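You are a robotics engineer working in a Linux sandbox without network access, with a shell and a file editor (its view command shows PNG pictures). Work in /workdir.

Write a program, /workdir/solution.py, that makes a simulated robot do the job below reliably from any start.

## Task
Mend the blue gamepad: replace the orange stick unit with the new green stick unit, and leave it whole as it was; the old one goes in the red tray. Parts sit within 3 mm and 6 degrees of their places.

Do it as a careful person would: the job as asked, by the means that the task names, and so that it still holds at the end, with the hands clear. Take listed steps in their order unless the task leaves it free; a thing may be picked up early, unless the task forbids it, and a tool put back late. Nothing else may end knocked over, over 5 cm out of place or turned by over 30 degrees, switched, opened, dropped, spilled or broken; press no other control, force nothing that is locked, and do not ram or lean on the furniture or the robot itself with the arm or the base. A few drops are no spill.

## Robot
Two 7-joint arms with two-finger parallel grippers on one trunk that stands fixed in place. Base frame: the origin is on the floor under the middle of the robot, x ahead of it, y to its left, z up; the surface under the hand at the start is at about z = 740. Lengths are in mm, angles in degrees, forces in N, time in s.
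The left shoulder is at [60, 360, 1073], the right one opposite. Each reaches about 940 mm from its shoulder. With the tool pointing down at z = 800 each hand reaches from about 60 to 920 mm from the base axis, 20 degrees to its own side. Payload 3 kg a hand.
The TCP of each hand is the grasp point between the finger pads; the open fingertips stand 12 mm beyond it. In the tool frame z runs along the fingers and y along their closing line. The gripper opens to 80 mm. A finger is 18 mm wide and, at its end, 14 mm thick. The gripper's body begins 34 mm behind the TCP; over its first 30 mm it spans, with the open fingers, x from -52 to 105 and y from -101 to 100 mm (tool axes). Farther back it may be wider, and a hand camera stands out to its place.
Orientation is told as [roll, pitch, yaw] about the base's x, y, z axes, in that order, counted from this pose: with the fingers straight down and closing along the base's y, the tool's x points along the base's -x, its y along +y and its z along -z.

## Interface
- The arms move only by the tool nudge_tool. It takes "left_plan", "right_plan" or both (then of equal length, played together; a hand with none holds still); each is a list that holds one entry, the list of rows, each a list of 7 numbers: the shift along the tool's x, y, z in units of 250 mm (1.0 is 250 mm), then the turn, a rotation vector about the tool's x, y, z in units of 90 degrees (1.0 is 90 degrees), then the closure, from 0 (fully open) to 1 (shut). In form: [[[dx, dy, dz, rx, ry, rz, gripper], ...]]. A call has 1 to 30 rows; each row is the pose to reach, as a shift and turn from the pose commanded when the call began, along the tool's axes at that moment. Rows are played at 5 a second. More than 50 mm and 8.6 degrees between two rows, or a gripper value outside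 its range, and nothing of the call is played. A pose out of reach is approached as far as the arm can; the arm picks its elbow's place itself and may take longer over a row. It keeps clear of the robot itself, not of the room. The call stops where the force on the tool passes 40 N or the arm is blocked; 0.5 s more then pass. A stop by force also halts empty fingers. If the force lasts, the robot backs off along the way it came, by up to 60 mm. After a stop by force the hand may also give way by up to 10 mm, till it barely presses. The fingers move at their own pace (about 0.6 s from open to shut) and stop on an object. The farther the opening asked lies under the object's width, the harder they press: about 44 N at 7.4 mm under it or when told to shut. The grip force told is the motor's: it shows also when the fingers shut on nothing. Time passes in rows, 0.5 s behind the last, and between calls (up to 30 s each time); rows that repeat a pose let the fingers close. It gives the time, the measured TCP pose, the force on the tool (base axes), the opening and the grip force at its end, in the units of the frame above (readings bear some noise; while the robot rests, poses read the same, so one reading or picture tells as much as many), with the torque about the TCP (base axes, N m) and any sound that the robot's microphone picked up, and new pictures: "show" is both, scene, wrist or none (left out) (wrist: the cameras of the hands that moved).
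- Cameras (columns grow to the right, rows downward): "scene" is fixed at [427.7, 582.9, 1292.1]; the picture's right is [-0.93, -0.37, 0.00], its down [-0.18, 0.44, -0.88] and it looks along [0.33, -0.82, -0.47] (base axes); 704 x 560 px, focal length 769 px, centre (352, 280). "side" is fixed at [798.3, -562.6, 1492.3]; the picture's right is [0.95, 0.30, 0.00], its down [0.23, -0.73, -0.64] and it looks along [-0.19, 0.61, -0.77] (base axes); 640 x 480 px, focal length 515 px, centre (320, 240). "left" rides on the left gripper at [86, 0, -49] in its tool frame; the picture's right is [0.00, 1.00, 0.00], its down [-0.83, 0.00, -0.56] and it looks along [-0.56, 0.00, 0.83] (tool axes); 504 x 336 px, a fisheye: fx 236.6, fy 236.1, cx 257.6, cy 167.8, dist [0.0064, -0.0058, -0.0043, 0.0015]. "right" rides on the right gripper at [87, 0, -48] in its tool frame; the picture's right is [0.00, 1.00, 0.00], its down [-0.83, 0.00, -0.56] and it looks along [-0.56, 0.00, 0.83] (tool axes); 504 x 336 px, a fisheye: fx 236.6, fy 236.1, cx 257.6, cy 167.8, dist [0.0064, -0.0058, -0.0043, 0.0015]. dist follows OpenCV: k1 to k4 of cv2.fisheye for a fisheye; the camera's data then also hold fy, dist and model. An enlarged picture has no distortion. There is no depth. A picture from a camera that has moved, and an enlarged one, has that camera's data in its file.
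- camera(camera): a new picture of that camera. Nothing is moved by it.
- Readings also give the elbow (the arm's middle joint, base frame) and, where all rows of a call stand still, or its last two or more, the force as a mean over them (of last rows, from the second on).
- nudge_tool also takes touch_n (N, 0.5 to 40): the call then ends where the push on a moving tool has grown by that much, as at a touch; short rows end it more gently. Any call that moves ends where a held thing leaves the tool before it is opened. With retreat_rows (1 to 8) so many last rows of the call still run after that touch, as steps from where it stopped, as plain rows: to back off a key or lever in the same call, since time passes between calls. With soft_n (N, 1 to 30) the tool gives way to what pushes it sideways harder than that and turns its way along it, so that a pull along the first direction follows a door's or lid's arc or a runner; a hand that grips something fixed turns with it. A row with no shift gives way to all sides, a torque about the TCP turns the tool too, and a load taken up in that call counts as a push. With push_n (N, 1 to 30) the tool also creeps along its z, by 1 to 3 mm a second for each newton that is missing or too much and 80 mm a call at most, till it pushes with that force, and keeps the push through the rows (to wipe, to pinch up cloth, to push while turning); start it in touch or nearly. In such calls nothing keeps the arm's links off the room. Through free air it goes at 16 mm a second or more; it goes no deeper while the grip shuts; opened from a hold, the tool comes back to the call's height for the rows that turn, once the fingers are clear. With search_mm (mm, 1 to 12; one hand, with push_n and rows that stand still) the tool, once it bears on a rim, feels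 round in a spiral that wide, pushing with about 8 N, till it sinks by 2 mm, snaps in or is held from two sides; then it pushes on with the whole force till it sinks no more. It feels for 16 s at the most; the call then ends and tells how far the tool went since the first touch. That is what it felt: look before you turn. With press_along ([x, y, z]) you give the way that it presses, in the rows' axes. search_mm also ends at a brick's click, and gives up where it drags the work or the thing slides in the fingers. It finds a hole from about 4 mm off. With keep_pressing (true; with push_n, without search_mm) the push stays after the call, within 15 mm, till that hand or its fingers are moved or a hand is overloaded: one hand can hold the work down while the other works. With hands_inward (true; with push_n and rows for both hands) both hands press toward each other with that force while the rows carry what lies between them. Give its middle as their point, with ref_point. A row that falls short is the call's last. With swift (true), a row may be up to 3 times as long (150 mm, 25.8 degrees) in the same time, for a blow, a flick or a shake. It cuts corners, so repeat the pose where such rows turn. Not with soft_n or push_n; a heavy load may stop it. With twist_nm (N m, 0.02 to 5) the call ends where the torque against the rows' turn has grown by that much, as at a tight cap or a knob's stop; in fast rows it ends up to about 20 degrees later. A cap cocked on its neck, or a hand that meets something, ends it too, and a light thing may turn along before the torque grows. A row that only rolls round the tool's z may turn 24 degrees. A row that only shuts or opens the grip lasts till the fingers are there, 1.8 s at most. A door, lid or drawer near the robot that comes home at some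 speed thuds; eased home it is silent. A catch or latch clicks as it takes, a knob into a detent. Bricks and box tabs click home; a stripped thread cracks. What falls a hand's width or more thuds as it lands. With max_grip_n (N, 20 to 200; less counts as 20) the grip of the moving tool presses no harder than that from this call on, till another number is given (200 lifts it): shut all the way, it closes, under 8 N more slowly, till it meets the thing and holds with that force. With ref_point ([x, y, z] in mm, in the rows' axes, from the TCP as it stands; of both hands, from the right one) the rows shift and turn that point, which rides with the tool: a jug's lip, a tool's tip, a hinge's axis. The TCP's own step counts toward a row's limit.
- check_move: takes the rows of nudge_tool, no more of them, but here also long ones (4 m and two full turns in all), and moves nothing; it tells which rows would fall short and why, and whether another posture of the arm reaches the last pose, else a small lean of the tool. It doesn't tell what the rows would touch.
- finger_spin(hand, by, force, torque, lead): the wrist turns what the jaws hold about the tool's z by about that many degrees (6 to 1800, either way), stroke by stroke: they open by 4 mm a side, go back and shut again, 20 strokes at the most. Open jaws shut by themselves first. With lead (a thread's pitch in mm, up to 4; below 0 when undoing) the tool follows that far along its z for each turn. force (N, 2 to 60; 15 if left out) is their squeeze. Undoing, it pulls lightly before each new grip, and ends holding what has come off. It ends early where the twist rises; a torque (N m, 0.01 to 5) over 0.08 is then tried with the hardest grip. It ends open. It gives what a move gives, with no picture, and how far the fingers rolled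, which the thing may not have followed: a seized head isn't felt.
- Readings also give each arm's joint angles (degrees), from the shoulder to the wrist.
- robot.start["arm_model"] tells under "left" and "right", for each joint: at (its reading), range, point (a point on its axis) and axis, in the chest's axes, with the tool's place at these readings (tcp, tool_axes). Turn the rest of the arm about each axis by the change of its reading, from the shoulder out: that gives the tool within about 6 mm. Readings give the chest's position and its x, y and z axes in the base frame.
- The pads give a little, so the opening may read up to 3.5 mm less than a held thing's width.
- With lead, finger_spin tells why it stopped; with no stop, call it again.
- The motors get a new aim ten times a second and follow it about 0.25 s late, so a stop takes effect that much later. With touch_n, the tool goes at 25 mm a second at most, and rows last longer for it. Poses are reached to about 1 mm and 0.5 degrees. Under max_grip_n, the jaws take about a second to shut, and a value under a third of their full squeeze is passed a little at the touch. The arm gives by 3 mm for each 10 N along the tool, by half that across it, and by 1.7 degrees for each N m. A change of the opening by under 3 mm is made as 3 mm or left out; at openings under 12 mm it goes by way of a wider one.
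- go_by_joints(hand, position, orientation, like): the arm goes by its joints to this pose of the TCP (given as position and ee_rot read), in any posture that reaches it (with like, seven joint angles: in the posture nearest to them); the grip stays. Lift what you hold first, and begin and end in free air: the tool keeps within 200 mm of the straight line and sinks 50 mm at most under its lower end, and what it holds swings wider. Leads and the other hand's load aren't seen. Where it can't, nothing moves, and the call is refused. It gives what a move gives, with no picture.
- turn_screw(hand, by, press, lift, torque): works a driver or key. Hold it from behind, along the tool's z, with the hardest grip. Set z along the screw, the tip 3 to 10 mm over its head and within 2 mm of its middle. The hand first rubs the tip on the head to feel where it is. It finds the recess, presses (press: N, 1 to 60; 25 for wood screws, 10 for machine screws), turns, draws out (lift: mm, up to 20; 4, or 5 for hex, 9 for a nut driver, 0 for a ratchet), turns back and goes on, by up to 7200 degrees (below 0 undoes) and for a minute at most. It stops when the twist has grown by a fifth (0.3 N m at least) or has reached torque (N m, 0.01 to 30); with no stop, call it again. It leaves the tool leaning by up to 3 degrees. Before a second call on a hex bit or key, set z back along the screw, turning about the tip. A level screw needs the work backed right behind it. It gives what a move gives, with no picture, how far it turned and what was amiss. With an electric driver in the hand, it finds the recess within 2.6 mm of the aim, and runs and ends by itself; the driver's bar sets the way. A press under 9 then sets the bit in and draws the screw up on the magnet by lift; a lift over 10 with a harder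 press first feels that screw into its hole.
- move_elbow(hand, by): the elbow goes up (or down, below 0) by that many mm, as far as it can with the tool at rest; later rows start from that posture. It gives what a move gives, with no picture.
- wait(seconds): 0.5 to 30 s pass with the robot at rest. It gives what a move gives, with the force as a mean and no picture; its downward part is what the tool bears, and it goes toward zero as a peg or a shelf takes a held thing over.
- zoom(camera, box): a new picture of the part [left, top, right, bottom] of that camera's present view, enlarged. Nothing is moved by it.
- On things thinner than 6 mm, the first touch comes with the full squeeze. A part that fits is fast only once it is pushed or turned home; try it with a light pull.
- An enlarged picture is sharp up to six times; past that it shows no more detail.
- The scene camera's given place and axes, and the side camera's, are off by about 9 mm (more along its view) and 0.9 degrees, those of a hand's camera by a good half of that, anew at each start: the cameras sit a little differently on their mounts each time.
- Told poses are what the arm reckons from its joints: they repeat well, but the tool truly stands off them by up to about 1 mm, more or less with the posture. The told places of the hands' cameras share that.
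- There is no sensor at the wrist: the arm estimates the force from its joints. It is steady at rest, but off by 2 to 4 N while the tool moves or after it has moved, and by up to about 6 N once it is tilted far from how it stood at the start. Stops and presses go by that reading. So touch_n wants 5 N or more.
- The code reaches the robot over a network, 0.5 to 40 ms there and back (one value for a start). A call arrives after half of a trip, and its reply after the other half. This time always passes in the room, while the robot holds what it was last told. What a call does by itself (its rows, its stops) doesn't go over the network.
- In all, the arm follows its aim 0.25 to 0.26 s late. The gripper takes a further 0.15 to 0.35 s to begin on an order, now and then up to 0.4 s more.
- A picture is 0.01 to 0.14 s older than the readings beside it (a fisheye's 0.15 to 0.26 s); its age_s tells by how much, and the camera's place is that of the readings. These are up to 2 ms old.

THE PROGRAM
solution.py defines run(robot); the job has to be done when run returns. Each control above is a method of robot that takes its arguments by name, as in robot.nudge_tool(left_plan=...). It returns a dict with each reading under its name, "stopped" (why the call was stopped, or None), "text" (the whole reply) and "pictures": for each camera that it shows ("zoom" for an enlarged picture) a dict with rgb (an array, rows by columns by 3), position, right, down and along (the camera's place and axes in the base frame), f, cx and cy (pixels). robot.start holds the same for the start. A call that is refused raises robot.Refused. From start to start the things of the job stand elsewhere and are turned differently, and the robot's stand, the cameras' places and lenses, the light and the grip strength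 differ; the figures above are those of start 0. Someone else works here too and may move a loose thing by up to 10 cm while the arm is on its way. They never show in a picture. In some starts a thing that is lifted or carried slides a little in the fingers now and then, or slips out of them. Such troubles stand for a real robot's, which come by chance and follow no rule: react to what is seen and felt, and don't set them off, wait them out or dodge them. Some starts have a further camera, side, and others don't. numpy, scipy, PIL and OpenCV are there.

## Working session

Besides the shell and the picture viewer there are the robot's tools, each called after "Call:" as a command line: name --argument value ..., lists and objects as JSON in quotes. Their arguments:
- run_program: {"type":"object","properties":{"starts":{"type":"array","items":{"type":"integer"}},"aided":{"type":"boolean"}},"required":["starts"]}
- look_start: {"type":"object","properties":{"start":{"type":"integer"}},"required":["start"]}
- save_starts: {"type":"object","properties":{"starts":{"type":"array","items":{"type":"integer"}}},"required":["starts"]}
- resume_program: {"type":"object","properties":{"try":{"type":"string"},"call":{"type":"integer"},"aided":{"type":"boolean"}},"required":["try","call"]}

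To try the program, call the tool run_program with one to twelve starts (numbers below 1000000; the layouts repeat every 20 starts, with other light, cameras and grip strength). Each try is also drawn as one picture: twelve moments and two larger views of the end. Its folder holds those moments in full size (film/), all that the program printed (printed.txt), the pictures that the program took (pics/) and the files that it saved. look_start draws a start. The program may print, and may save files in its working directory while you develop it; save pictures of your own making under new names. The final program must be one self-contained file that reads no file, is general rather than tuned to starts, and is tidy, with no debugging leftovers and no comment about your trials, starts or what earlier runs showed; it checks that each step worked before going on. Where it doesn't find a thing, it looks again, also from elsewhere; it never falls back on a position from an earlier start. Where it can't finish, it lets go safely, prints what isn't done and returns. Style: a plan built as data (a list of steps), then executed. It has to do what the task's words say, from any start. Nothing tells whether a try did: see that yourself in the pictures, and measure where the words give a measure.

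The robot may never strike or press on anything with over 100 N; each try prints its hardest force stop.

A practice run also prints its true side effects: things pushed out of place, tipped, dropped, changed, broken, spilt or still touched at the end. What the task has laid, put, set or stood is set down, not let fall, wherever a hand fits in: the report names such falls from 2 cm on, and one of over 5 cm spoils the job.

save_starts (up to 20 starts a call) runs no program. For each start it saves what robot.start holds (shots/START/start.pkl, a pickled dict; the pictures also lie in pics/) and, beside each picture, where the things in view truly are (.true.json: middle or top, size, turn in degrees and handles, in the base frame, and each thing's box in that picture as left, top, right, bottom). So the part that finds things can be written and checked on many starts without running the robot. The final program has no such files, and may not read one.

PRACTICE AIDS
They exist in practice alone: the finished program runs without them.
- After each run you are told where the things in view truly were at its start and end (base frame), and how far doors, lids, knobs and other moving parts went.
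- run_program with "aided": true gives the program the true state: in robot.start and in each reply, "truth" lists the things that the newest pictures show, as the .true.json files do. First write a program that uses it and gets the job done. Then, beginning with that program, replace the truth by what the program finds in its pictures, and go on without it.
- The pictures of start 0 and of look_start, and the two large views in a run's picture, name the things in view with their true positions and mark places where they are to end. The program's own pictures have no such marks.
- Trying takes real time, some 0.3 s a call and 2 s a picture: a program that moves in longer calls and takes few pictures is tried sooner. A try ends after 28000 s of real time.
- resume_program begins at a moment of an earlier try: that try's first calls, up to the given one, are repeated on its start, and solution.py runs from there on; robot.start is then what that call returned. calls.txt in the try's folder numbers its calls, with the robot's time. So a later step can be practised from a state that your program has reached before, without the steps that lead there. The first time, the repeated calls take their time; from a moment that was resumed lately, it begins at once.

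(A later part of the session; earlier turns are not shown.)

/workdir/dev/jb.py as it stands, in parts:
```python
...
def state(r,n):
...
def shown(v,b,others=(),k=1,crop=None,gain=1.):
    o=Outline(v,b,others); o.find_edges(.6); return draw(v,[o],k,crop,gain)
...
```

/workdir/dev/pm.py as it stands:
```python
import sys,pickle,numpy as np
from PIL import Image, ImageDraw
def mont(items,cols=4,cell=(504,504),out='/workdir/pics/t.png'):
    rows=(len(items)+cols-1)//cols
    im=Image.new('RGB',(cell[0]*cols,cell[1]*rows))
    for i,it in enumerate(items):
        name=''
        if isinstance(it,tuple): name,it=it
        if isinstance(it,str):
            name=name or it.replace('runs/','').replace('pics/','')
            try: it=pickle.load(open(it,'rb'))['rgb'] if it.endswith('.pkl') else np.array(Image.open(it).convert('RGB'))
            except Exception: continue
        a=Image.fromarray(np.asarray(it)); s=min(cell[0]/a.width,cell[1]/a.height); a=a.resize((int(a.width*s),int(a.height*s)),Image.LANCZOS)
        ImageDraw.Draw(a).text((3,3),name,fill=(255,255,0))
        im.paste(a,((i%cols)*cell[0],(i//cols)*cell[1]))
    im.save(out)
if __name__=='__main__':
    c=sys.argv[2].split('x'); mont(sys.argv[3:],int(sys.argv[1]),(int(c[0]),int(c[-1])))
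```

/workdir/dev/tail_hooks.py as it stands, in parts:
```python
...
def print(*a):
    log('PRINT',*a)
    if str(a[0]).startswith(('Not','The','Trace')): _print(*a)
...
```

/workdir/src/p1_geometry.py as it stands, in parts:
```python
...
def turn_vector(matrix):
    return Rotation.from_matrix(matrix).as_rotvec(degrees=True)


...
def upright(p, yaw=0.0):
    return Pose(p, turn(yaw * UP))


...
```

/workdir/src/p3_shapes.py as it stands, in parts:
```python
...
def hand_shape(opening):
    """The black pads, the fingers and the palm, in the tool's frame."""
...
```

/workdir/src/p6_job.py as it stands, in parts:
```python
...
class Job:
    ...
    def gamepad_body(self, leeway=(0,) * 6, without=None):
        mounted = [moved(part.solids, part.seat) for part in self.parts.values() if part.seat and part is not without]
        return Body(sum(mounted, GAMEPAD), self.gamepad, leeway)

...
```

View /workdir/runs/041_start71/film.png

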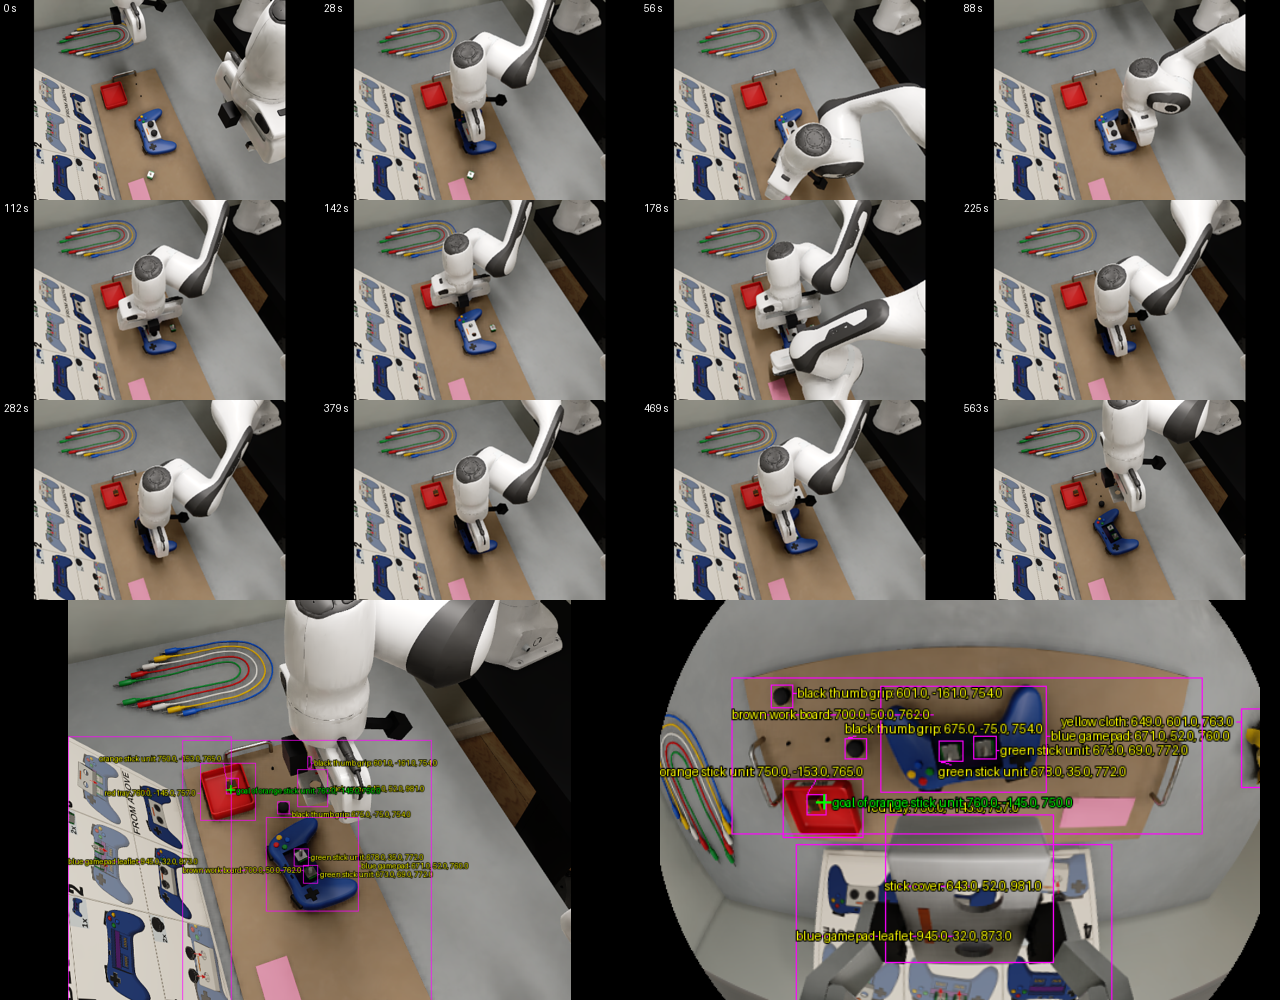

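```bash
cd /workdir; sed -n 1,62p runs/041_start71/log.txt | cut -c1-200; echo ...; sed -n 120,352p runs/041_start71/log.txt | grep -E "fit|ident|!!!|====|view|push|touch" | cut -c1-170
```

```text
#2 t3 l 8 [ 480.  430. 1000.] y0p0 err [-0.5  0.1  0. ] 0.0 F [ 0 -2 -1] E [  53  369 1399] o 80.0 g 0.0  
#4 t6 r 6 [ 600.  -40. 1000.] y0p0 err [0.1 0.2 0. ] 0.1 F [0 0 1] E [ 216 -283 1349] o 80.0 g 0.0  
  view 1 right lookouts<<genexpr>
     fit 0.58/240 [703.8  61.3 745. ] y0.2 t0.0
#7 t10 r 7 [666.6  55.1 885. ] y0p0 err [-0.  -0.1 -0.7] 0.1 F [ 0 -1  0] E [ 304 -217 1236] o 80.0 g 0.0  
  view 2 right calibrate<survey
#10 t13 r 1 [666.6  55.1 884.8] y0p0 err [-0.  -0.2 -0.3] 0.1 F [ 0 -1  0] E [ 304 -217 1237] o 0.0 g 25.4  
  view 3 right calibrate<survey
#13 t16 r 1 [666.6  55.  884.7] y0p0 err [-0.  -0.1 -0.2] 0.0 F [ 0 -1  0] E [ 304 -217 1237] o 36.0 g 0.0  
  view 4 right calibrate<survey
#16 t22 r 15 [682.1  40.1 865.7] y90p0 err [-0.4  0.2  0.1] 0.3 F [-1  0  0] E [ 331 -247 1216] o 36.0 g 0.0  
  view 5 right calibrate<survey
     fit 0.93/702 [683.   48.3 745.2] y-3.6 t0.0 | 0.80/85  | 0.98/698 [681.3  54.  745.6] y-3.6 t0.0 | 0.70/77 
     fit 0.92/240 [709.8  44.3 745.4] y-3.6 t0.0
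#19 t28 r 15 [680.7  46.5 850.4] y-4p0 err [-0.5 -0.3  0. ] 0.3 F [1 0 1] E [ 314 -211 1215] o 36.0 g 0.0  
  view 6 right see_gamepad<visit_gamepad
     fit 0.94/728 [683.2  49.1 745.7] y-3.6 t0.0
===== new unit board
#23 t33 r 6 [666.3  97.7 985.7] y0p0 err [ 0.  -0.1  0.3] 0.3 F [ 1 -2  0] E [ 292 -201 1239] o 36.0 g 0.0  
  view 7 right lookouts<search
  view 8 right candidates:new_unit<search
     ident 0.93/169 [736.9 178.1 760.3] y136 t0  0.8s
#29 t41 r 16 [ 480. -430. 1000.] y0p0 err [0.1 0.  0.9] 0.3 F [ 1 -1  0] E [  53 -376 1399] o 36.0 g 0.1  
#30 t44 l 13 [663.2  49.1 885.7] y0p0 err [-0.2  0.1 -0.4] 0.0 F [0 0 0] E [ 290  264 1284] o 80.0 g 0.1  
  view 9 left calibrate<call
#33 t47 l 1 [663.1  49.1 885.6] y0p0 err [-0.1  0.3 -0.1] 0.0 F [0 0 0] E [ 290  264 1284] o 0.0 g 26.8  
  view 10 left calibrate<call
#36 t50 l 1 [663.1  49.2 885.6] y0p0 err [-0.1  0.2 -0.1] 0.0 F [0 0 0] E [ 290  264 1284] o 36.0 g 0.1  
  view 11 left calibrate<call
     fit 0.94/701 [679.2  50.3 746.2] y0.0 t0.0 | 0.96/85  | 0.97/76 
#39 t56 l 9 [736.9 178.1 803.2] y-49p-15 err [0.2 0.1 0.5] 0.1 F [1 0 2] E [ 342  357 1238] o 36.0 g 0.0  
#40 t58 l 1 [736.9 178.1 803.3] y-49p-15 err [0.3 0.2 0.4] 0.1 F [1 0 2] E [ 342  357 1237] o 79.6 g 0.0  
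  view 12 left examine:new_unit<search
#43 t63 l 15 [736.9 178.1 803.2] y41p-15 err [-0.2 -0.3  0.5] 0.2 F [ 0 -1  1] E [ 312  230 1235] o 79.6 g 0.0  
  view 13 left examine:new_unit<search
     ident 0.98/301 [726.8 182.4 761.6] y140 t0  3.2s
#50 t71 l 14 [726.8 182.4 800.3] y-40p0 err [ 0.2 -0.5  0. ] 0.4 F [0 0 1] E [ 339  310 1235] o 79.6 g 0.0  
#51 t74 l 1 [726.8 182.2 800.3] y-40p0 err [ 0.2 -0.5 -0.1] 0.1 F [0 0 1] E [ 339  310 1235] o 17.6 g 0.0  
  view 14 left see_part:new_unit<line_up
     fit 0.99/136 [726.9 182.4 776.2] y140.0 t0.0   0.1s
#58 t76 l 1 [726.9 182.4 796.6] y-40p0 err [ 0.3  0.2 -0.2] 0.2 F [0 0 1] E [ 341  311 1232] o 17.6 g 0.2  
#59 t77 l 4 [726.9 182.4 776.2] y-40p0 err [ 0.1  0.1 -0.2] 0.2 F [1 0 1] E [ 347  309 1221] o 17.6 g 0.1 touch_n=8 
#60 t79 l 1 [726.9 182.4 776.2] y-40p-0 err [ 0.1  0.1 -0.2] 0.2 F [1 0 1] E [ 347  309 1221] o 4.7 g 35.1 max_grip_n=45 
#61 t81 l 5 [726.9 182.4 788.2] y-40p0 err [-0.7  0.5  0.3] 0.2 F [1 1 1] E [ 343  310 1229] o 4.7 g 35.0  
  view 15 left see_load:new_unit<take
     fit 0.99/73 [726.9 182.4 788.7] y139.7 t1.9 held [-0.8  0.1 -0.4][  -3.   -0. -180.]  0.1s
     fit 1.00/72 [726.3 183.  789.2] y139.6 t0.9 held [-0.   0.1 -0.9][  -2.   -0. -180.]  0.1s
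#66 t86 l 13 [601.5  55.1 786.5] y-4p-2 err [ 0.2 -0.3  0.6] 0.2 F [0 0 0] E [ 287  240 1275] o 4.7 g 35.2  
  view 16 left see_load:new_unit<put
     fit 0.97/73 [602.1  54.9 787.9] y176.5 t0.3 held [-0.4  0.1 -0.8][  -3.   -0. -180.]  0.1s
     fit 0.99/73 [602.5  54.9 787.6] y176.5 t0.7 held [-0.8  0.1 -0.5][  -4.   -0. -180.]  0.1s
#70 t88 l 1 [601.9  55.  783.1] y-4p-2 err [-0.  -0.5  0.1] 0.3 F [0 1 1] E [ 288  239 1273] o 4.7 g 34.8  
#71 t90 l 3 [601.9  55.  772.6] y-4p-2 err [ 1.2 -1.   3.4] 0.3 F [0 0 2] E [ 291  237 1268] o 4.7 g 34.7 touch_n=7 ['stopped in row 4 (left hand): touch']
#72 t92 l 1 [603.1  54.  776. ] y-3p-2 err [0.  0.1 0.1] 0.0 F [0 1 1] E [ 291  237 1268] o 17.7 g 0.1  
#73 t93 l 2 [603.1  54.  800.3] y-3p-2 err [-0.5  0.5 -0.2] 0.0 F [ 0 -1 -1] E [ 282  243 1282] o 17.7 g 0.0  
  view 17 left see_part:new_unit<release
     fit 1.00/135 [604.2  54.  775.8] y176.6 t0.0   0.1s
===== right thumb grip board
#89 t99 l 14 [ 480.  430. 1000.] y0p0 err [-0.1  0.4  0.2] 0.2 F [0 0 1] E [  53  377 1399] o 17.7 g 0.0  
#90 t103 r 16 [679.   31.6 818.5] y86p-10 err [0.1 0.3 0. ] 0.2 F [ 1 -1  0] E [ 326 -238 1219] o 36.0 g 0.1  
  view 18 right see_gamepad<line_up
     fit 0.89/594 [681.5  53.9 746.7] y-3.6 t0.0
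...
  view 29 right see_gamepad<line_up
     fit 0.85/543 [680.4  53.8 746.8] y-3.6 t0.0
#162 t183 r 3 [680.4  53.8 786.9] y86p-15 err [ 0.   0.  -0.3] 0.2 F [1 0 2] E [ 317 -199 1195] o 58.2 g 0.0 touch_n=8 
  view 30 right see_load:cover<take
     fit 0.88/292 [681.6  53.9 821.5] y-5.7 t1.1 held [ 0.1 -1.1  0.7][12. 13. 91.]  0.1s
     fit 0.35/298 [680.5  54.4 818.6] y-3.8 t1.4 held [0.4 0.1 3.6][13. 13. 89.]  0.1s
  view 31 right see_load:cover<put
     fit 0.94/292 [611.7 -89.2 782. ] y-3.9 t1.1 held [-0.1 -1.2  0.9][12. 13. 92.]  0.1s
     fit 0.31/300 [611.6 -88.3 777.4] y-3.9 t2.3 held [ 0.2 -1.   5.5][13. 14. 91.]  0.1s
#179 t204 r 3 [610.3 -90.  769.1] y88p-16 err [ 1.4 -0.8  2.5] 0.3 F [ 2 -1  2] E [ 299 -261 1272] o 43.6 g 33.2 touch_n=7 ['stopped in row 4 (right hand): touch']
  view 32 right see_part:cover<release
     fit 0.99/337 [612.4 -90.  770.9] y-3.4 t0.0   0.1s
  view 33 right tell_units_apart
  view 34 right see_gamepad<tell_units_apart
     fit 0.76/618 [683.   49.4 746. ] y-4.1 t0.0
===== old unit tray
  view 35 right see_gamepad<line_up
     fit 0.74/598 [682.2  49.4 746.1] y-4.1 t0.0
#196 t221 r 4 [680.5  67.3 786.1] y-4p0 err [-0.2  0.1 -0.6] 0.2 F [0 0 2] E [ 286 -139 1156] o 17.6 g 0.0 touch_n=8 
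  view 36 right see_load:old_unit<take
     fit 0.97/73 [679.9  66.5 823.2] y-2.7 t4.3 held [ 0.  -0.5 -1.4][ 0.  4. -1.]  0.1s
     fit 0.83/86 [680.2  66.7 823. ] y-1.6 t4.8 held [-0.2 -0.3 -1.2][-0.  4. -2.]  0.1s
  view 37 right see_tray<put
  view 38 right see_load:old_unit<put
     fit 0.93/73 [ 751.1 -154.9  803.7] y-5.7 t2.7 held [ 0.8 -0.7 -1.9][0. 1. 0.]  0.1s
     fit 0.96/73 [ 751.9 -154.9  803.3] y-4.7 t1.3 held [ 0.  -0.6 -1.4][-0.  2. -1.]  0.1s
#211 t236 r 6 [ 753.  -153.7  775.5] y-4p-1 err [0.5 0.4 3.3] 0.3 F [0 0 6] E [ 327 -207 1184] o 4.8 g 35.1 touch_n=7 
  view 39 right see_part:old_unit<release
     fit 0.99/135 [ 753.3 -154.   779.9] y-3.9 t0.0   0.1s
===== new unit home
  view 40 right see_part:new_unit<line_up
     fit 0.99/136 [607.6  53.1 775.5] y173.2 t0.0   0.1s
#222 t247 r 4 [607.6  53.1 775.5] y-7p0 err [-0.2  0.  -0. ] 0.3 F [2 1 1] E [ 246 -131 1213] o 17.8 g 0.0 touch_n=8 
  view 41 right see_load:new_unit<take
     fit 0.90/88 [607.3  52.5 787.7] y175.2 t1.3 held [-0.1 -0.7 -0.5][  2.  -0. 178.]  0.1s
     fit 0.75/87 [607.4  52.9 787.3] y178.3 t2.2 held [-0.1 -0.3 -0.1][  3.   0. 175.]  0.1s
  view 42 right see_gamepad<put
     fit 0.92/445 [682.1  51.  745.7] y-4.2 t0.0
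  view 43 right see_load:new_unit<put
     fit 0.99/76 [681.7  68.2 801.2] y173.6 t0.7 held [-0.8 -1.   0. ][  -3.    0. -180.]  0.1s
     fit 1.00/76 [681.   68.4 801.4] y174.3 t0.8 held [-0.1 -0.9 -0.2][  1.   0. 179.]  0.1s
#238 t261 r 4 [679.6  69.9 784.2] y-4p-2 err [0.9 1.  6.6] 0.2 F [ 0 -1  2] E [ 282 -137 1161] o 4.7 g 35.6 touch_n=7 ['stopped in row 5 (right hand): touch']
#239 t264 r 1 [680.5  70.9 790.8] y-4p-2 err [0.8 0.3 0. ] 0.2 F [-2 -2 12] E [ 282 -137 1160] o 4.9 g 34.6 push_n=12 
#241 t282 r 1 [680.5  70.8 790.8] y-4p-2 err [-2.9 -3.6 -5.3] 0.5 F [ 4 -3 10] E [ 283 -139 1164] o 4.8 g 35.2 push_n=12 search_mm=2 ['the right tool went since the first
  view 44 right see_part:new_unit<release
     fit 0.96/149 [677.2  67.  786.7] y177.8 t0.0   0.1s
!!!!! the new unit is not seen in its place
===== new unit home
  view 45 right see_part:new_unit<see_from_above
     fit 0.99/143 [677.   67.4 786.3] y-2.4 t0.0   0.1s
  view 46 right lookouts<search
  view 47 right candidates:new_unit<search
     ident 0.98/129 [676.   65.2 773.7] y-2 t0  1.1s
  view 48 right examine:new_unit<search
  view 49 right examine:new_unit<search
     ident 0.91/289 [673.9  68.  775.3] y179 t2  4.0s
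  view 50 right see_part:new_unit<line_up
     fit 0.87/133 [674.8  67.  789.1] y179.5 t1.6   0.1s
#274 t325 r 4 [674.8  67.  789.1] y-0p0 err [ 0.  -0.3 -0.5] 0.2 F [ 0 -1  2] E [ 306 -170 1173] o 18.2 g 0.0 touch_n=8 
  view 51 right see_load:new_unit<take
     fit 1.00/78 [676.3  66.3 799.7] y179.4 t0.9 held [-1.  -0.7  1. ][   1.   -0. -180.]  0.1s
     fit 0.91/76 [675.3  66.6 800.5] y-178.8 t1.8 held [ 0.  -0.4  0.2][ -3.  -0. 179.]  0.1s
  view 52 right see_gamepad<put
     fit 0.84/456 [679.7  50.4 745.7] y-1.8 t0.0
  view 53 right see_load:new_unit<put
     fit 1.00/77 [678.   68.6 801.2] y176.6 t1.1 held [-1.7 -1.   1.6][   0.   -0. -178.]  0.1s
     fit 0.97/78 [677.3  68.8 801.6] y177.1 t0.2 held [-1.1 -0.9  1.2][   2.   -0. -179.]  0.1s
#290 t338 r 4 [675.5  69.2 785.8] y-0p0 err [0.3 0.1 6.5] 0.2 F [ 0 -1  2] E [ 304 -167 1173] o 4.7 g 34.9 touch_n=7 ['stopped in row 4 (right hand): touch']
#291 t341 r 1 [675.8  69.3 792.3] y-0p0 err [0.5 0.7 0. ] 0.4 F [-1 -3 13] E [ 304 -167 1172] o 4.7 g 36.0 push_n=12 
#293 t359 r 1 [675.5  69.8 792.4] y-0p-0 err [-0.3 -2.4 -4.7] 1.2 F [ 2 -1  6] E [ 307 -169 1169] o 4.7 g 35.0 push_n=12 search_mm=2 ['the right tool went since the first
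  view 54 right see_part:new_unit<release
     fit 0.98/125 [677.8  66.2 786.5] y180.0 t0.0   0.1s
!!!!! the new unit is not seen in its place
  view 55 right lookouts<<genexpr>
     fit 0.93/240 [704.6  46.3 745.4] y-3.6 t0.0
  view 56 right see_gamepad<visit_gamepad
     fit 0.78/432 [682.6  48.4 745.9] y-0.4 t0.0
===== new unit home
  view 57 right see_part:new_unit<see_from_above
     fit 0.99/123 [677.9  66.3 785.9] y-0.0 t0.0   0.1s
  view 58 right see_gamepad<line_up
     fit 0.71/599 [681.3  48.8 745.8] y-0.5 t0.0
#320 t387 r 4 [678.5  66.5 785.8] y-0p0 err [0.  0.5 0.3] 0.1 F [0 0 2] E [ 309 -171 1168] o 17.7 g 0.0 touch_n=8 
  view 59 right see_load:new_unit<take
     fit 0.92/78 [676.8  66.  822.1] y1.0 t0.7 held [ 1.4 -0.7 -0.7][ 0.  1. -1.]  0.1s
     fit 0.78/89 [678.1  66.3 821.4] y2.8 t3.0 held [ 0.1 -0.4  0. ][ 0.  3. -3.]  0.1s
  view 60 right see_gamepad<put
     fit 0.91/442 [681.2  50.2 745.6] y-0.5 t0.0
  view 61 right see_load:new_unit<put
     fit 1.00/78 [679.6  68.1 801.8] y-1.7 t1.4 held [ 0.3 -0.8 -0.5][ 0.  2. -0.]  0.1s
     fit 0.76/86 [678.6  68.2 800.7] y-1.0 t0.3 held [ 1.4 -0.8  0.5][ 0.  1. -1.]  0.1s
#337 t401 r 4 [678.7  68.7 783.6] y-1p-2 err [0.1 0.4 6.5] 0.3 F [ 0 -1  2] E [ 304 -167 1173] o 4.8 g 34.6 touch_n=7 ['stopped in row 4 (right hand): touch']
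#338 t404 r 1 [678.8  69.1 790.1] y-1p-2 err [ 1.2  1.  -0.9] 0.6 F [ 1  0 11] E [ 304 -167 1172] o 4.5 g 35.1 push_n=12 
#340 t422 r 1 [679.9  69.7 789.4] y-1p-2 err [-1.  -2.5 -4.2] 0.7 F [-6 -2  9] E [ 306 -169 1170] o 4.5 g 34.9 push_n=12 search_mm=2 ['the right tool went since the first
  view 62 right see_part:new_unit<release
     fit 0.99/133 [677.7  66.1 786.4] y4.2 t0.0   0.1s
  view 63 right see_part:sound_unit<see_from_above
     fit 0.99/146 [681.5  31.5 786.5] y2.2 t0.0   0.1s
===== sound unit home
  view 64 right see_part:sound_unit<see_from_above
     fit 0.99/146 [681.5  31.5 786.4] y2.4 t0.0   0.1s
  view 65 right lookouts<search
  view 66 right candidates:sound_unit<search
     ident 1.00/131 [681.1  29.1 772.9] y3 t0  1.0s
  view 67 right examine:sound_unit<search
  view 68 right examine:sound_unit<search
     ident 0.92/308 [678.7  32.5 775.3] y3 t1  3.6s
  view 69 right see_part:sound_unit<line_up
     fit 0.90/129 [678.5  31.3 789.1] y3.9 t0.3   0.1s
#373 t463 r 4 [678.5  31.3 789.1] y4p0 err [-0.2 -0.1 -0.7] 0.1 F [1 0 2] E [ 317 -198 1192] o 18.1 g 0.0 touch_n=8 
  view 70 right see_load:sound_unit<take
     fit 0.97/76 [680.4  30.4 799.8] y5.1 t1.0 held [-1.8 -0.6  1. ][-0. -1. -1.]  0.1s
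     fit 0.84/88 [678.7  30.6 800.9] y6.9 t2.8 held [-0.2 -0.3 -0.1][-0. -3. -3.]  0.1s
  view 71 right see_gamepad<put
     fit 0.92/447 [683.8  50.1 745.7] y2.9 t0.0
  view 72 right see_load:sound_unit<put
     fit 1.00/76 [682.   32.4 801.2] y2.2 t0.4 held [-2.3 -0.8  1.4][-0. -1. -1.]  0.1s
     fit 1.00/75 [681.6  32.4 801.5] y2.1 t0.2 held [-1.9 -0.8  1.1][ 0. -1. -1.]  0.1s
#389 t476 r 4 [679.4  33.  785.6] y2p1 err [0.5 0.5 6.8] 0.4 F [0 0 2] E [ 317 -196 1190] o 4.7 g 34.7 touch_n=7 ['stopped in row 5 (right hand): touch']
#390 t479 r 1 [679.9  33.5 792.4] y3p1 err [1.2 1.  0. ] 0.4 F [-1 -2 11] E [ 317 -196 1190] o 4.7 g 35.1 push_n=12 
#392 t497 r 1 [680.6  34.4 792.4] y3p0 err [-0.8 -0.8 -0.9] 0.6 F [0 1 8] E [ 318 -197 1191] o 4.9 g 34.7 push_n=12 search_mm=2 ['the right tool went since the first touc
!!!!! the sound unit did not go down into its place
===== sound unit home
  view 73 right see_gamepad<put
     fit 0.97/452 [684.5  52.3 745.7] y3.1 t0.0
  view 74 right see_load:sound_unit<put
     fit 0.95/91 [683.   34.3 802. ] y7.3 t0.2 held [-2.7 -1.2  1. ][-0. -1. -5.]  0.1s
     fit 0.95/92 [682.7  34.4 802.1] y7.8 t0.4 held [-2.3 -1.1  0.9][-0. -1. -6.]  0.1s
#408 t510 r 4 [679.8  35.7 785.3] y-2p1 err [ 0.2 -0.2  6.5] 0.3 F [ 0 -1  1] E [ 317 -195 1188] o 4.9 g 35.5 touch_n=7 ['stopped in row 4 (right hand): touch']
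#409 t513 r 1 [680.   35.5 791.8] y-2p1 err [ 0.7  1.1 -0.2] 0.3 F [-2 -3 12] E [ 318 -195 1187] o 4.9 g 35.0 push_n=12 
#411 t531 r 1 [680.2  36.4 791.6] y-2p1 err [-1.4 -1.3 -4.9] 1.4 F [1 3 9] E [ 319 -194 1184] o 4.9 g 35.2 push_n=12 search_mm=2 ['the right tool went since the first tou
  view 75 right see_part:sound_unit<release
     fit 0.99/134 [682.2  33.6 786.1] y4.9 t0.0   0.1s
===== cover home
```

```bash
cd /workdir; for d in runs/03[0-9]_* runs/04*; do [ -f $d/log.txt ] && grep -E "fit .*\|.*\|" $d/log.txt | sed "s|^ *fit|$(basename $d)|; s/ t0.0//g" ; done | cut -c1-150
```

```text
030_start40 0.95/685 [679.4 -49.1 747.3] y0.1 | 0.98/82  | 0.96/735 [678.9 -49.1 747.7] y0.1 | 0.97/80 
030_start40 0.93/650 [679.4 -49.4 745.9] y0.1 | 0.99/83  | 0.99/78 
030_start41 0.96/697 [ 629.2 -149.7  746.9] y0.0 | 0.98/85  | 0.96/705 [ 629.3 -149.8  747. ] y-0.0 | 0.97/76 
030_start41 0.96/686 [ 629.  -150.4  746.7] y0.1 | 0.99/82  | 0.96/82 
030_start42 0.95/679 [679.8  99.9 746.5] y0.0 | 0.99/82  | 0.96/718 [678.9 100.3 746.6] y-0.0 | 0.98/81 
030_start43 0.93/688 [679.4  -0.1 746.7] y-0.0 | 0.98/82  | 0.97/715 [679.1  -0.5 746.9] y-0.1 | 0.96/81 
030_start43 0.94/686 [679.6   0.9 745.8] y0.1 | 0.98/84  | 0.98/82 
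030_start44 0.95/675 [ 679.3 -100.1  746.3] y-0.1 | 0.99/83  | 0.98/704 [ 678.9 -100.2  746.7] y-0.1 | 0.97/80 
030_start44 0.94/689 [ 679.4 -100.1  747.3] y0.3 | 0.99/85  | 0.99/77 
030_start45 0.93/669 [629.1   0.2 746.8] y-0.0 | 1.00/81  | 0.94/722 [628.9   0.1 747. ] y-0.1 | 0.95/79 
030_start46 0.95/693 [629.   50.6 746.4] y0.1 | 0.99/84  | 0.96/712 [628.6  50.6 747.1] y0.0 | 0.96/81 
030_start46 0.94/685 [629.2  49.3 746. ] y-0.0 | 1.00/83  | 0.96/79 
030_start47 0.95/679 [ 629.5 -100.3  746.8] y-0.2 | 0.99/84  | 0.97/693 [ 629.3 -100.   747.2] y-0.2 | 0.97/78 
030_start47 0.93/706 [630.  -99.5 746.6] y0.1 | 1.00/82  | 0.97/79 
030_start48 0.95/674 [629.4  50.4 746.7] y-0.0 | 1.00/81  | 0.96/731 [629.   50.3 747.1] y-0.0 | 0.97/78 
030_start49 0.94/677 [729.7  49.9 746.2] y-0.1 | 0.99/84  | 0.97/695 [729.1  50.4 746.9] y-0.1 | 0.89/76 
030_start49 0.95/675 [729.7  50.6 746. ] y0.1 | 0.97/80  | 0.97/77 
031_start18 0.94/678 [729.5 -50.4 746.4] y-0.1 | 0.99/85  | 0.98/696 [729.1 -50.  746.9] y-0.1 | 0.98/81 
031_start18 0.71/527 [727.8 -50.2 746.2] y0.0 | 0.99/83  | 0.99/81 
031_start2 0.96/699 [679.5 100.  746.4] y0.0 | 0.99/84  | 0.95/728 [679.  100.  746.6] y-0.0 | 0.99/76 
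031_start31 0.93/695 [679.5  50.3 746.4] y-0.0 | 0.99/86  | 0.96/702 [679.   50.9 746.7] y-0.1 | 0.95/76 
031_start31 0.96/681 [679.2  50.5 745.7] y0.0 | 0.98/83  | 0.98/81 
031_start8 0.95/696 [629.6  49.5 746. ] y-0.0 | 0.98/84  | 0.97/717 [628.8  50.  746.4] y-0.1 | 1.00/75 
031_start8 0.95/639 [628.7  49.8 745.9] y-0.0 | 0.99/84  | 0.96/82 
032_start11 0.94/663 [679.4  50.3 746.2] y0.1 | 0.99/80  | 0.97/722 [678.8  50.4 746.5] y0.1 | 0.96/79 
032_start11 0.94/689 [679.4  50.3 746.3] y0.1 | 0.98/84  | 0.96/80 
032_start4 0.93/688 [ 679.4 -100.3  746.5] y-0.0 | 0.99/84  | 0.98/702 [ 679.1 -100.1  747. ] y-0.1 | 0.99/79 
032_start4 0.94/684 [ 679.7 -100.   746.3] y-0.1 | 0.99/83  | 0.96/81 
032_start5 0.96/708 [629.3   0.4 746.5] y-0.0 | 0.99/85  | 0.97/705 [629.2   0.8 746.8] y-0.1 | 0.99/78 
032_start6 0.95/677 [629.   50.  746.4] y0.0 | 0.99/85  | 0.97/698 [628.8  49.8 746.8] y-0.1 | 0.95/81 
032_start6 0.94/665 [629.1  49.5 746.4] y-0.0 | 0.97/80  | 0.95/78 
033_start11 0.94/661 [679.2  50.3 746.2] y0.1 | 0.99/80  | 0.96/725 [678.9  50.3 746.6] y0.0 | 0.96/79 
033_start11 0.95/686 [679.6  50.1 746.4] y0.0 | 0.98/84  | 0.97/80 
033_start13 0.94/686 [629.  -49.5 746.4] y0.1 | 0.98/84  | 0.96/702 [628.9 -49.5 747.1] y0.0 | 0.98/81 
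033_start5 0.95/708 [629.3   0.5 746.5] y0.0 | 0.99/85  | 0.97/700 [628.8   0.6 746.8] y-0.0 | 0.96/78 
033_start6 0.95/678 [629.   50.1 746.5] y-0.0 | 0.98/85  | 0.97/698 [628.6  50.  746.6] y-0.1 | 0.96/81 
033_start6 0.94/662 [629.2  49.6 746.4] y-0.1 | 1.00/80  | 0.95/78 
036_start14 0.94/693 [629.6  49.7 746.2] y0.0 | 0.99/83  | 0.96/710 [628.7  50.1 746.2] y0.0 | 0.99/80 
036_start16 0.95/696 [629.  -49.6 746.1] y0.0 | 0.98/85  | 0.97/697 [628.3 -49.6 746.5] y-0.1 | 0.99/76 
036_start17 0.95/705 [629.5  -0.  746.6] y-0.1 | 0.97/86  | 0.97/717 [629.1   0.1 746.8] y-0.1 | 0.99/77 
036_start19 0.96/695 [630.4  -0.2 746.8] y0.1 | 0.96/85  | 0.97/711 [629.4  -0.6 747.2] y0.1 | 1.00/77 
036_start21 0.96/700 [ 629.9 -149.9  747.8] y-0.1 | 0.97/86  | 0.97/699 [ 630.  -150.   748.1] y-0.1 | 1.00/77 
036_start21 0.94/691 [ 630.2 -149.   746.4] y0.1 | 0.99/82  | 0.99/78 
036_start23 0.94/696 [679.7   0.8 746.8] y0.0 | 0.99/85  | 0.97/698 [679.4   0.7 747. ] y-0.0 | 0.97/75 
036_start23 0.94/671 [679.1  -0.1 746.8] y-0.1 | 0.98/85  | 0.94/82 
037_start50 0.95/669 [678.7   0.4 746.8] y0.1 | 0.99/81  | 0.95/721 [678.7   0.3 747.2] y0.0 | 0.97/78 
037_start50 0.94/694 [679.3   0.7 745.8] y-0.0 | 0.98/86  | 1.00/77 
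037_start51 0.94/682 [679.3  50.3 746.3] y0.1 | 0.99/83  | 0.97/710 [678.5  50.3 746.5] y-0.0 | 0.96/80 
037_start51 0.94/679 [679.6  50.4 746.8] y0.1 | 0.98/84  | 0.96/81 
037_start52 0.93/658 [629.5 -99.7 746.7] y-0.1 | 0.99/81  | 0.97/696 [629.2 -99.9 746.8] y-0.1 | 0.99/78 
037_start53 0.94/720 [629.5 -50.3 746.4] y-0.2 | 0.94/88  | 0.97/700 [629.3 -50.1 746.8] y-0.2 | 0.95/79 
037_start54 0.92/684 [630.2  49.7 746.3] y-0.1 | 0.98/84  | 0.96/711 [629.4  49.9 746.8] y-0.1 | 0.96/81 
037_start55 0.94/682 [629.5  -0.1 746.4] y-0.0 | 0.98/83  | 0.97/712 [629.2   0.2 746.8] y0.0 | 0.98/82 
037_start55 0.94/684 [629.6   0.4 746. ] y0.1 | 1.00/83  | 0.99/79 
037_start56 0.95/657 [629.  -49.9 746.2] y0.1 | 0.98/82  | 0.97/709 [628.7 -49.7 746.4] y0.1 | 0.96/80 
037_start57 0.94/699 [629.3   0.1 746.6] y-0.0 | 0.95/86  | 0.97/697 [629.1   0.2 746.8] y-0.0 | 0.97/77 
037_start58 0.96/693 [729.2 -49.9 746. ] y0.0 | 0.98/85  | 0.97/694 [728.9 -49.8 746.8] y-0.0 | 0.99/78 
037_start59 0.94/678 [629.1   0.1 746.5] y0.0 | 0.99/83  | 0.98/705 [629.    0.1 746.6] y-0.1 | 0.95/81 
038_start12 0.93/699 [628.6 -98.5 745.7] y-0.0 | 0.99/84  | 0.97/711 [628.5 -98.1 746.4] y-0.0 | 1.00/76 
038_start16 0.94/700 [629.1 -49.7 746.1] y0.0 | 0.98/85  | 0.97/696 [628.6 -49.4 746.6] y-0.1 | 0.99/76 
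038_start3 0.94/721 [679.4   0.1 746.1] y-0.1 | 0.99/86  | 0.97/706 [679.1   0.2 746.7] y-0.0 | 1.00/78 
038_start3 0.94/634 [679.7   0.6 746.5] y0.0 | 0.98/84  | 1.00/80 
038_start8 0.94/697 [629.7  50.  746. ] y0.0 | 0.99/84  | 0.97/716 [628.8  50.2 746.4] y-0.0 | 1.00/75 
039_start12 0.94/700 [628.7 -98.7 745.7] y-0.1 | 0.99/84  | 0.97/712 [628.5 -98.1 746.3] y-0.1 | 1.00/76 
039_start8 0.94/696 [629.5  49.6 745.9] y0.0 | 0.99/84  | 0.96/715 [628.6  50.1 746.4] y-0.0 | 1.00/75 
040_start1 0.91/682 [ 628.6 -149.6  747. ] y0.2 | 0.99/83  | 0.97/700 [ 629.  -149.7  747.1] y0.1 | 0.99/80 
040_start1 0.95/652 [ 628.8 -150.5  746.6] y0.0 | 0.99/84  | 0.99/76 
040_start12 0.95/700 [628.7 -98.6 745.8] y-0.1 | 0.99/84  | 0.97/711 [628.7 -98.2 746.3] y-0.1 | 0.99/76 
040_start13 0.94/686 [628.8 -49.5 746.7] y0.1 | 0.98/84  | 0.97/704 [629.  -49.5 746.8] y-0.0 | 0.96/81 
040_start13 0.95/644 [628.6 -49.7 746.2] y-0.0 | 0.99/82  | 0.95/79 
040_start17 0.95/705 [629.5  -0.  746.4] y-0.1 | 0.96/84  | 0.97/721 [629.1  -0.  746.5] y-0.1 | 0.99/77 
040_start18 0.94/678 [729.6 -50.2 746.2] y-0.0 | 0.98/85  | 0.97/696 [729.1 -49.9 746.9] y-0.1 | 0.96/81 
040_start2 0.95/701 [679.3 100.  746.4] y-0.0 | 0.99/84  | 0.96/726 [679.  100.2 746.5] y-0.0 | 0.99/76 
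040_start4 0.95/689 [ 679.5 -100.1  746.5] y-0.0 | 0.99/84  | 0.98/702 [ 679.3 -100.2  747. ] y-0.0 | 0.99/79 
040_start4 0.95/642 [ 679.5 -100.   746. ] y-0.1 | 0.98/83  | 0.96/81 
040_start8 0.93/696 [629.7  49.9 746.1] y-0.0 | 0.99/84  | 0.96/716 [628.8  50.2 746.5] y-0.0 | 1.00/75 
041_start60 0.94/686 [679.8 -49.7 747. ] y0.0 | 1.00/83  | 0.98/711 [679.8 -49.9 747.1] y-0.0 | 0.96/82 
041_start60 0.92/684 [679.7 -49.6 746.4] y0.0 | 0.99/84  | 0.96/82 
041_start61 0.95/683 [ 629.2 -149.9  746.3] y0.0 | 0.99/82  | 0.96/721 [ 628.9 -149.8  746.4] y-0.1 | 0.99/79 
041_start61 0.94/674 [ 629.3 -149.8  745.8] y0.0 | 0.98/82  | 1.00/80 
041_start62 0.95/689 [679.1 100.2 746. ] y-0.1 | 1.00/82  | 0.97/709 [678.7 100.4 746.5] y-0.1 | 0.98/82 
041_start63 0.96/732 [678.9   1.  746. ] y0.1 | 0.98/88  | 0.98/708 [678.8   1.2 746.8] y0.0 | 0.97/77 
041_start63 0.93/663 [679.5   0.2 746.2] y-0.0 | 0.98/86  | 0.97/76 
041_start64 0.96/724 [679.6 -99.5 746.4] y-0.1 | 1.00/84  | 0.97/713 [679.  -99.4 746.6] y-0.0 | 0.99/77 
041_start64 0.95/658 [679.3 -99.6 745.7] y-0.0 | 0.98/82  | 0.97/78 
041_start65 0.93/680 [629.3   0.1 746.6] y0.0 | 0.98/84  | 0.97/705 [629.1  -0.2 746.6] y0.1 | 0.96/81 
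041_start66 0.95/684 [629.3  50.1 746.2] y0.0 | 0.98/81  | 0.97/729 [628.9  50.  746.5] y0.0 | 0.97/78 
041_start66 0.93/680 [629.4  50.4 746.3] y0.0 | 0.99/82  | 0.99/80 
041_start67 0.93/692 [ 629.5 -100.2  746.6] y-0.0 | 0.99/84  | 0.98/701 [629.1 -99.8 747.1] y-0.0 | 0.99/82 
041_start67 0.94/687 [629.2 -99.8 746.3] y0.1 | 0.99/83  | 0.96/80 
041_start68 0.95/695 [629.9  50.9 747.1] y0.0 | 0.99/84  | 0.95/733 [629.2  51.  747.4] y0.0 | 1.00/80 
041_start69 0.94/695 [729.8  50.2 746.9] y-0.1 | 0.96/85  | 0.97/692 [729.   50.6 747.3] y-0.1 | 0.95/77 
041_start69 0.93/706 [729.4  50.2 746.5] y0.2 | 0.99/85  | 0.99/78 
041_start70 0.94/704 [680.3  -0.2 746.8] y-0.0 | 0.98/85  | 0.97/702 [679.7  -0.5 747.4] y-0.1 | 0.99/76 
041_start70 0.92/673 [679.1   0.2 746.7] y-0.0 | 0.99/84  | 0.96/82 
041_start71 0.93/702 [683.   48.3 745.2] y-3.6 | 0.80/85  | 0.98/698 [681.3  54.  745.6] y-3.6 | 0.70/77 
041_start71 0.94/701 [679.2  50.3 746.2] y0.0 | 0.96/85  | 0.97/76 
```

```bash
cd /workdir; python3 - <<'E'
import sys; sys.path.insert(0,'/workdir/dev')
from jb import *
ims=[]
j,h,v6=state('041_start71',6); mount=h.camera.pose
for n in (2,3,4,5):
    jj,hh,v=state('041_start71',n); hh.camera.pose=mount
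    if n in(2,3):
        v.hand=hand_shape(80 if n==2 else 0); ims.append((str(n),shown(v,v.hand,gain=1.3)))
    else:
        jj.gamepad=upright([683,48.3,745.2] if n==4 else [681.3,54,745.6],-3.6); ims.append((str(n),shown(v,jj.gamepad_body())))
mont(ims,2,(600,600))
print(mount.p,turn_vector(mount.R), state('041_start71',2)[1].camera.pose.p,turn_vector(state('041_start71',2)[1].camera.pose.R))
E
```

```text
[ 85.15   4.96 -43.76] [-25.85 -28.08  90.71] [ 86.51  -0.01 -48.85] [-26.64 -26.83  87.1 ]
```

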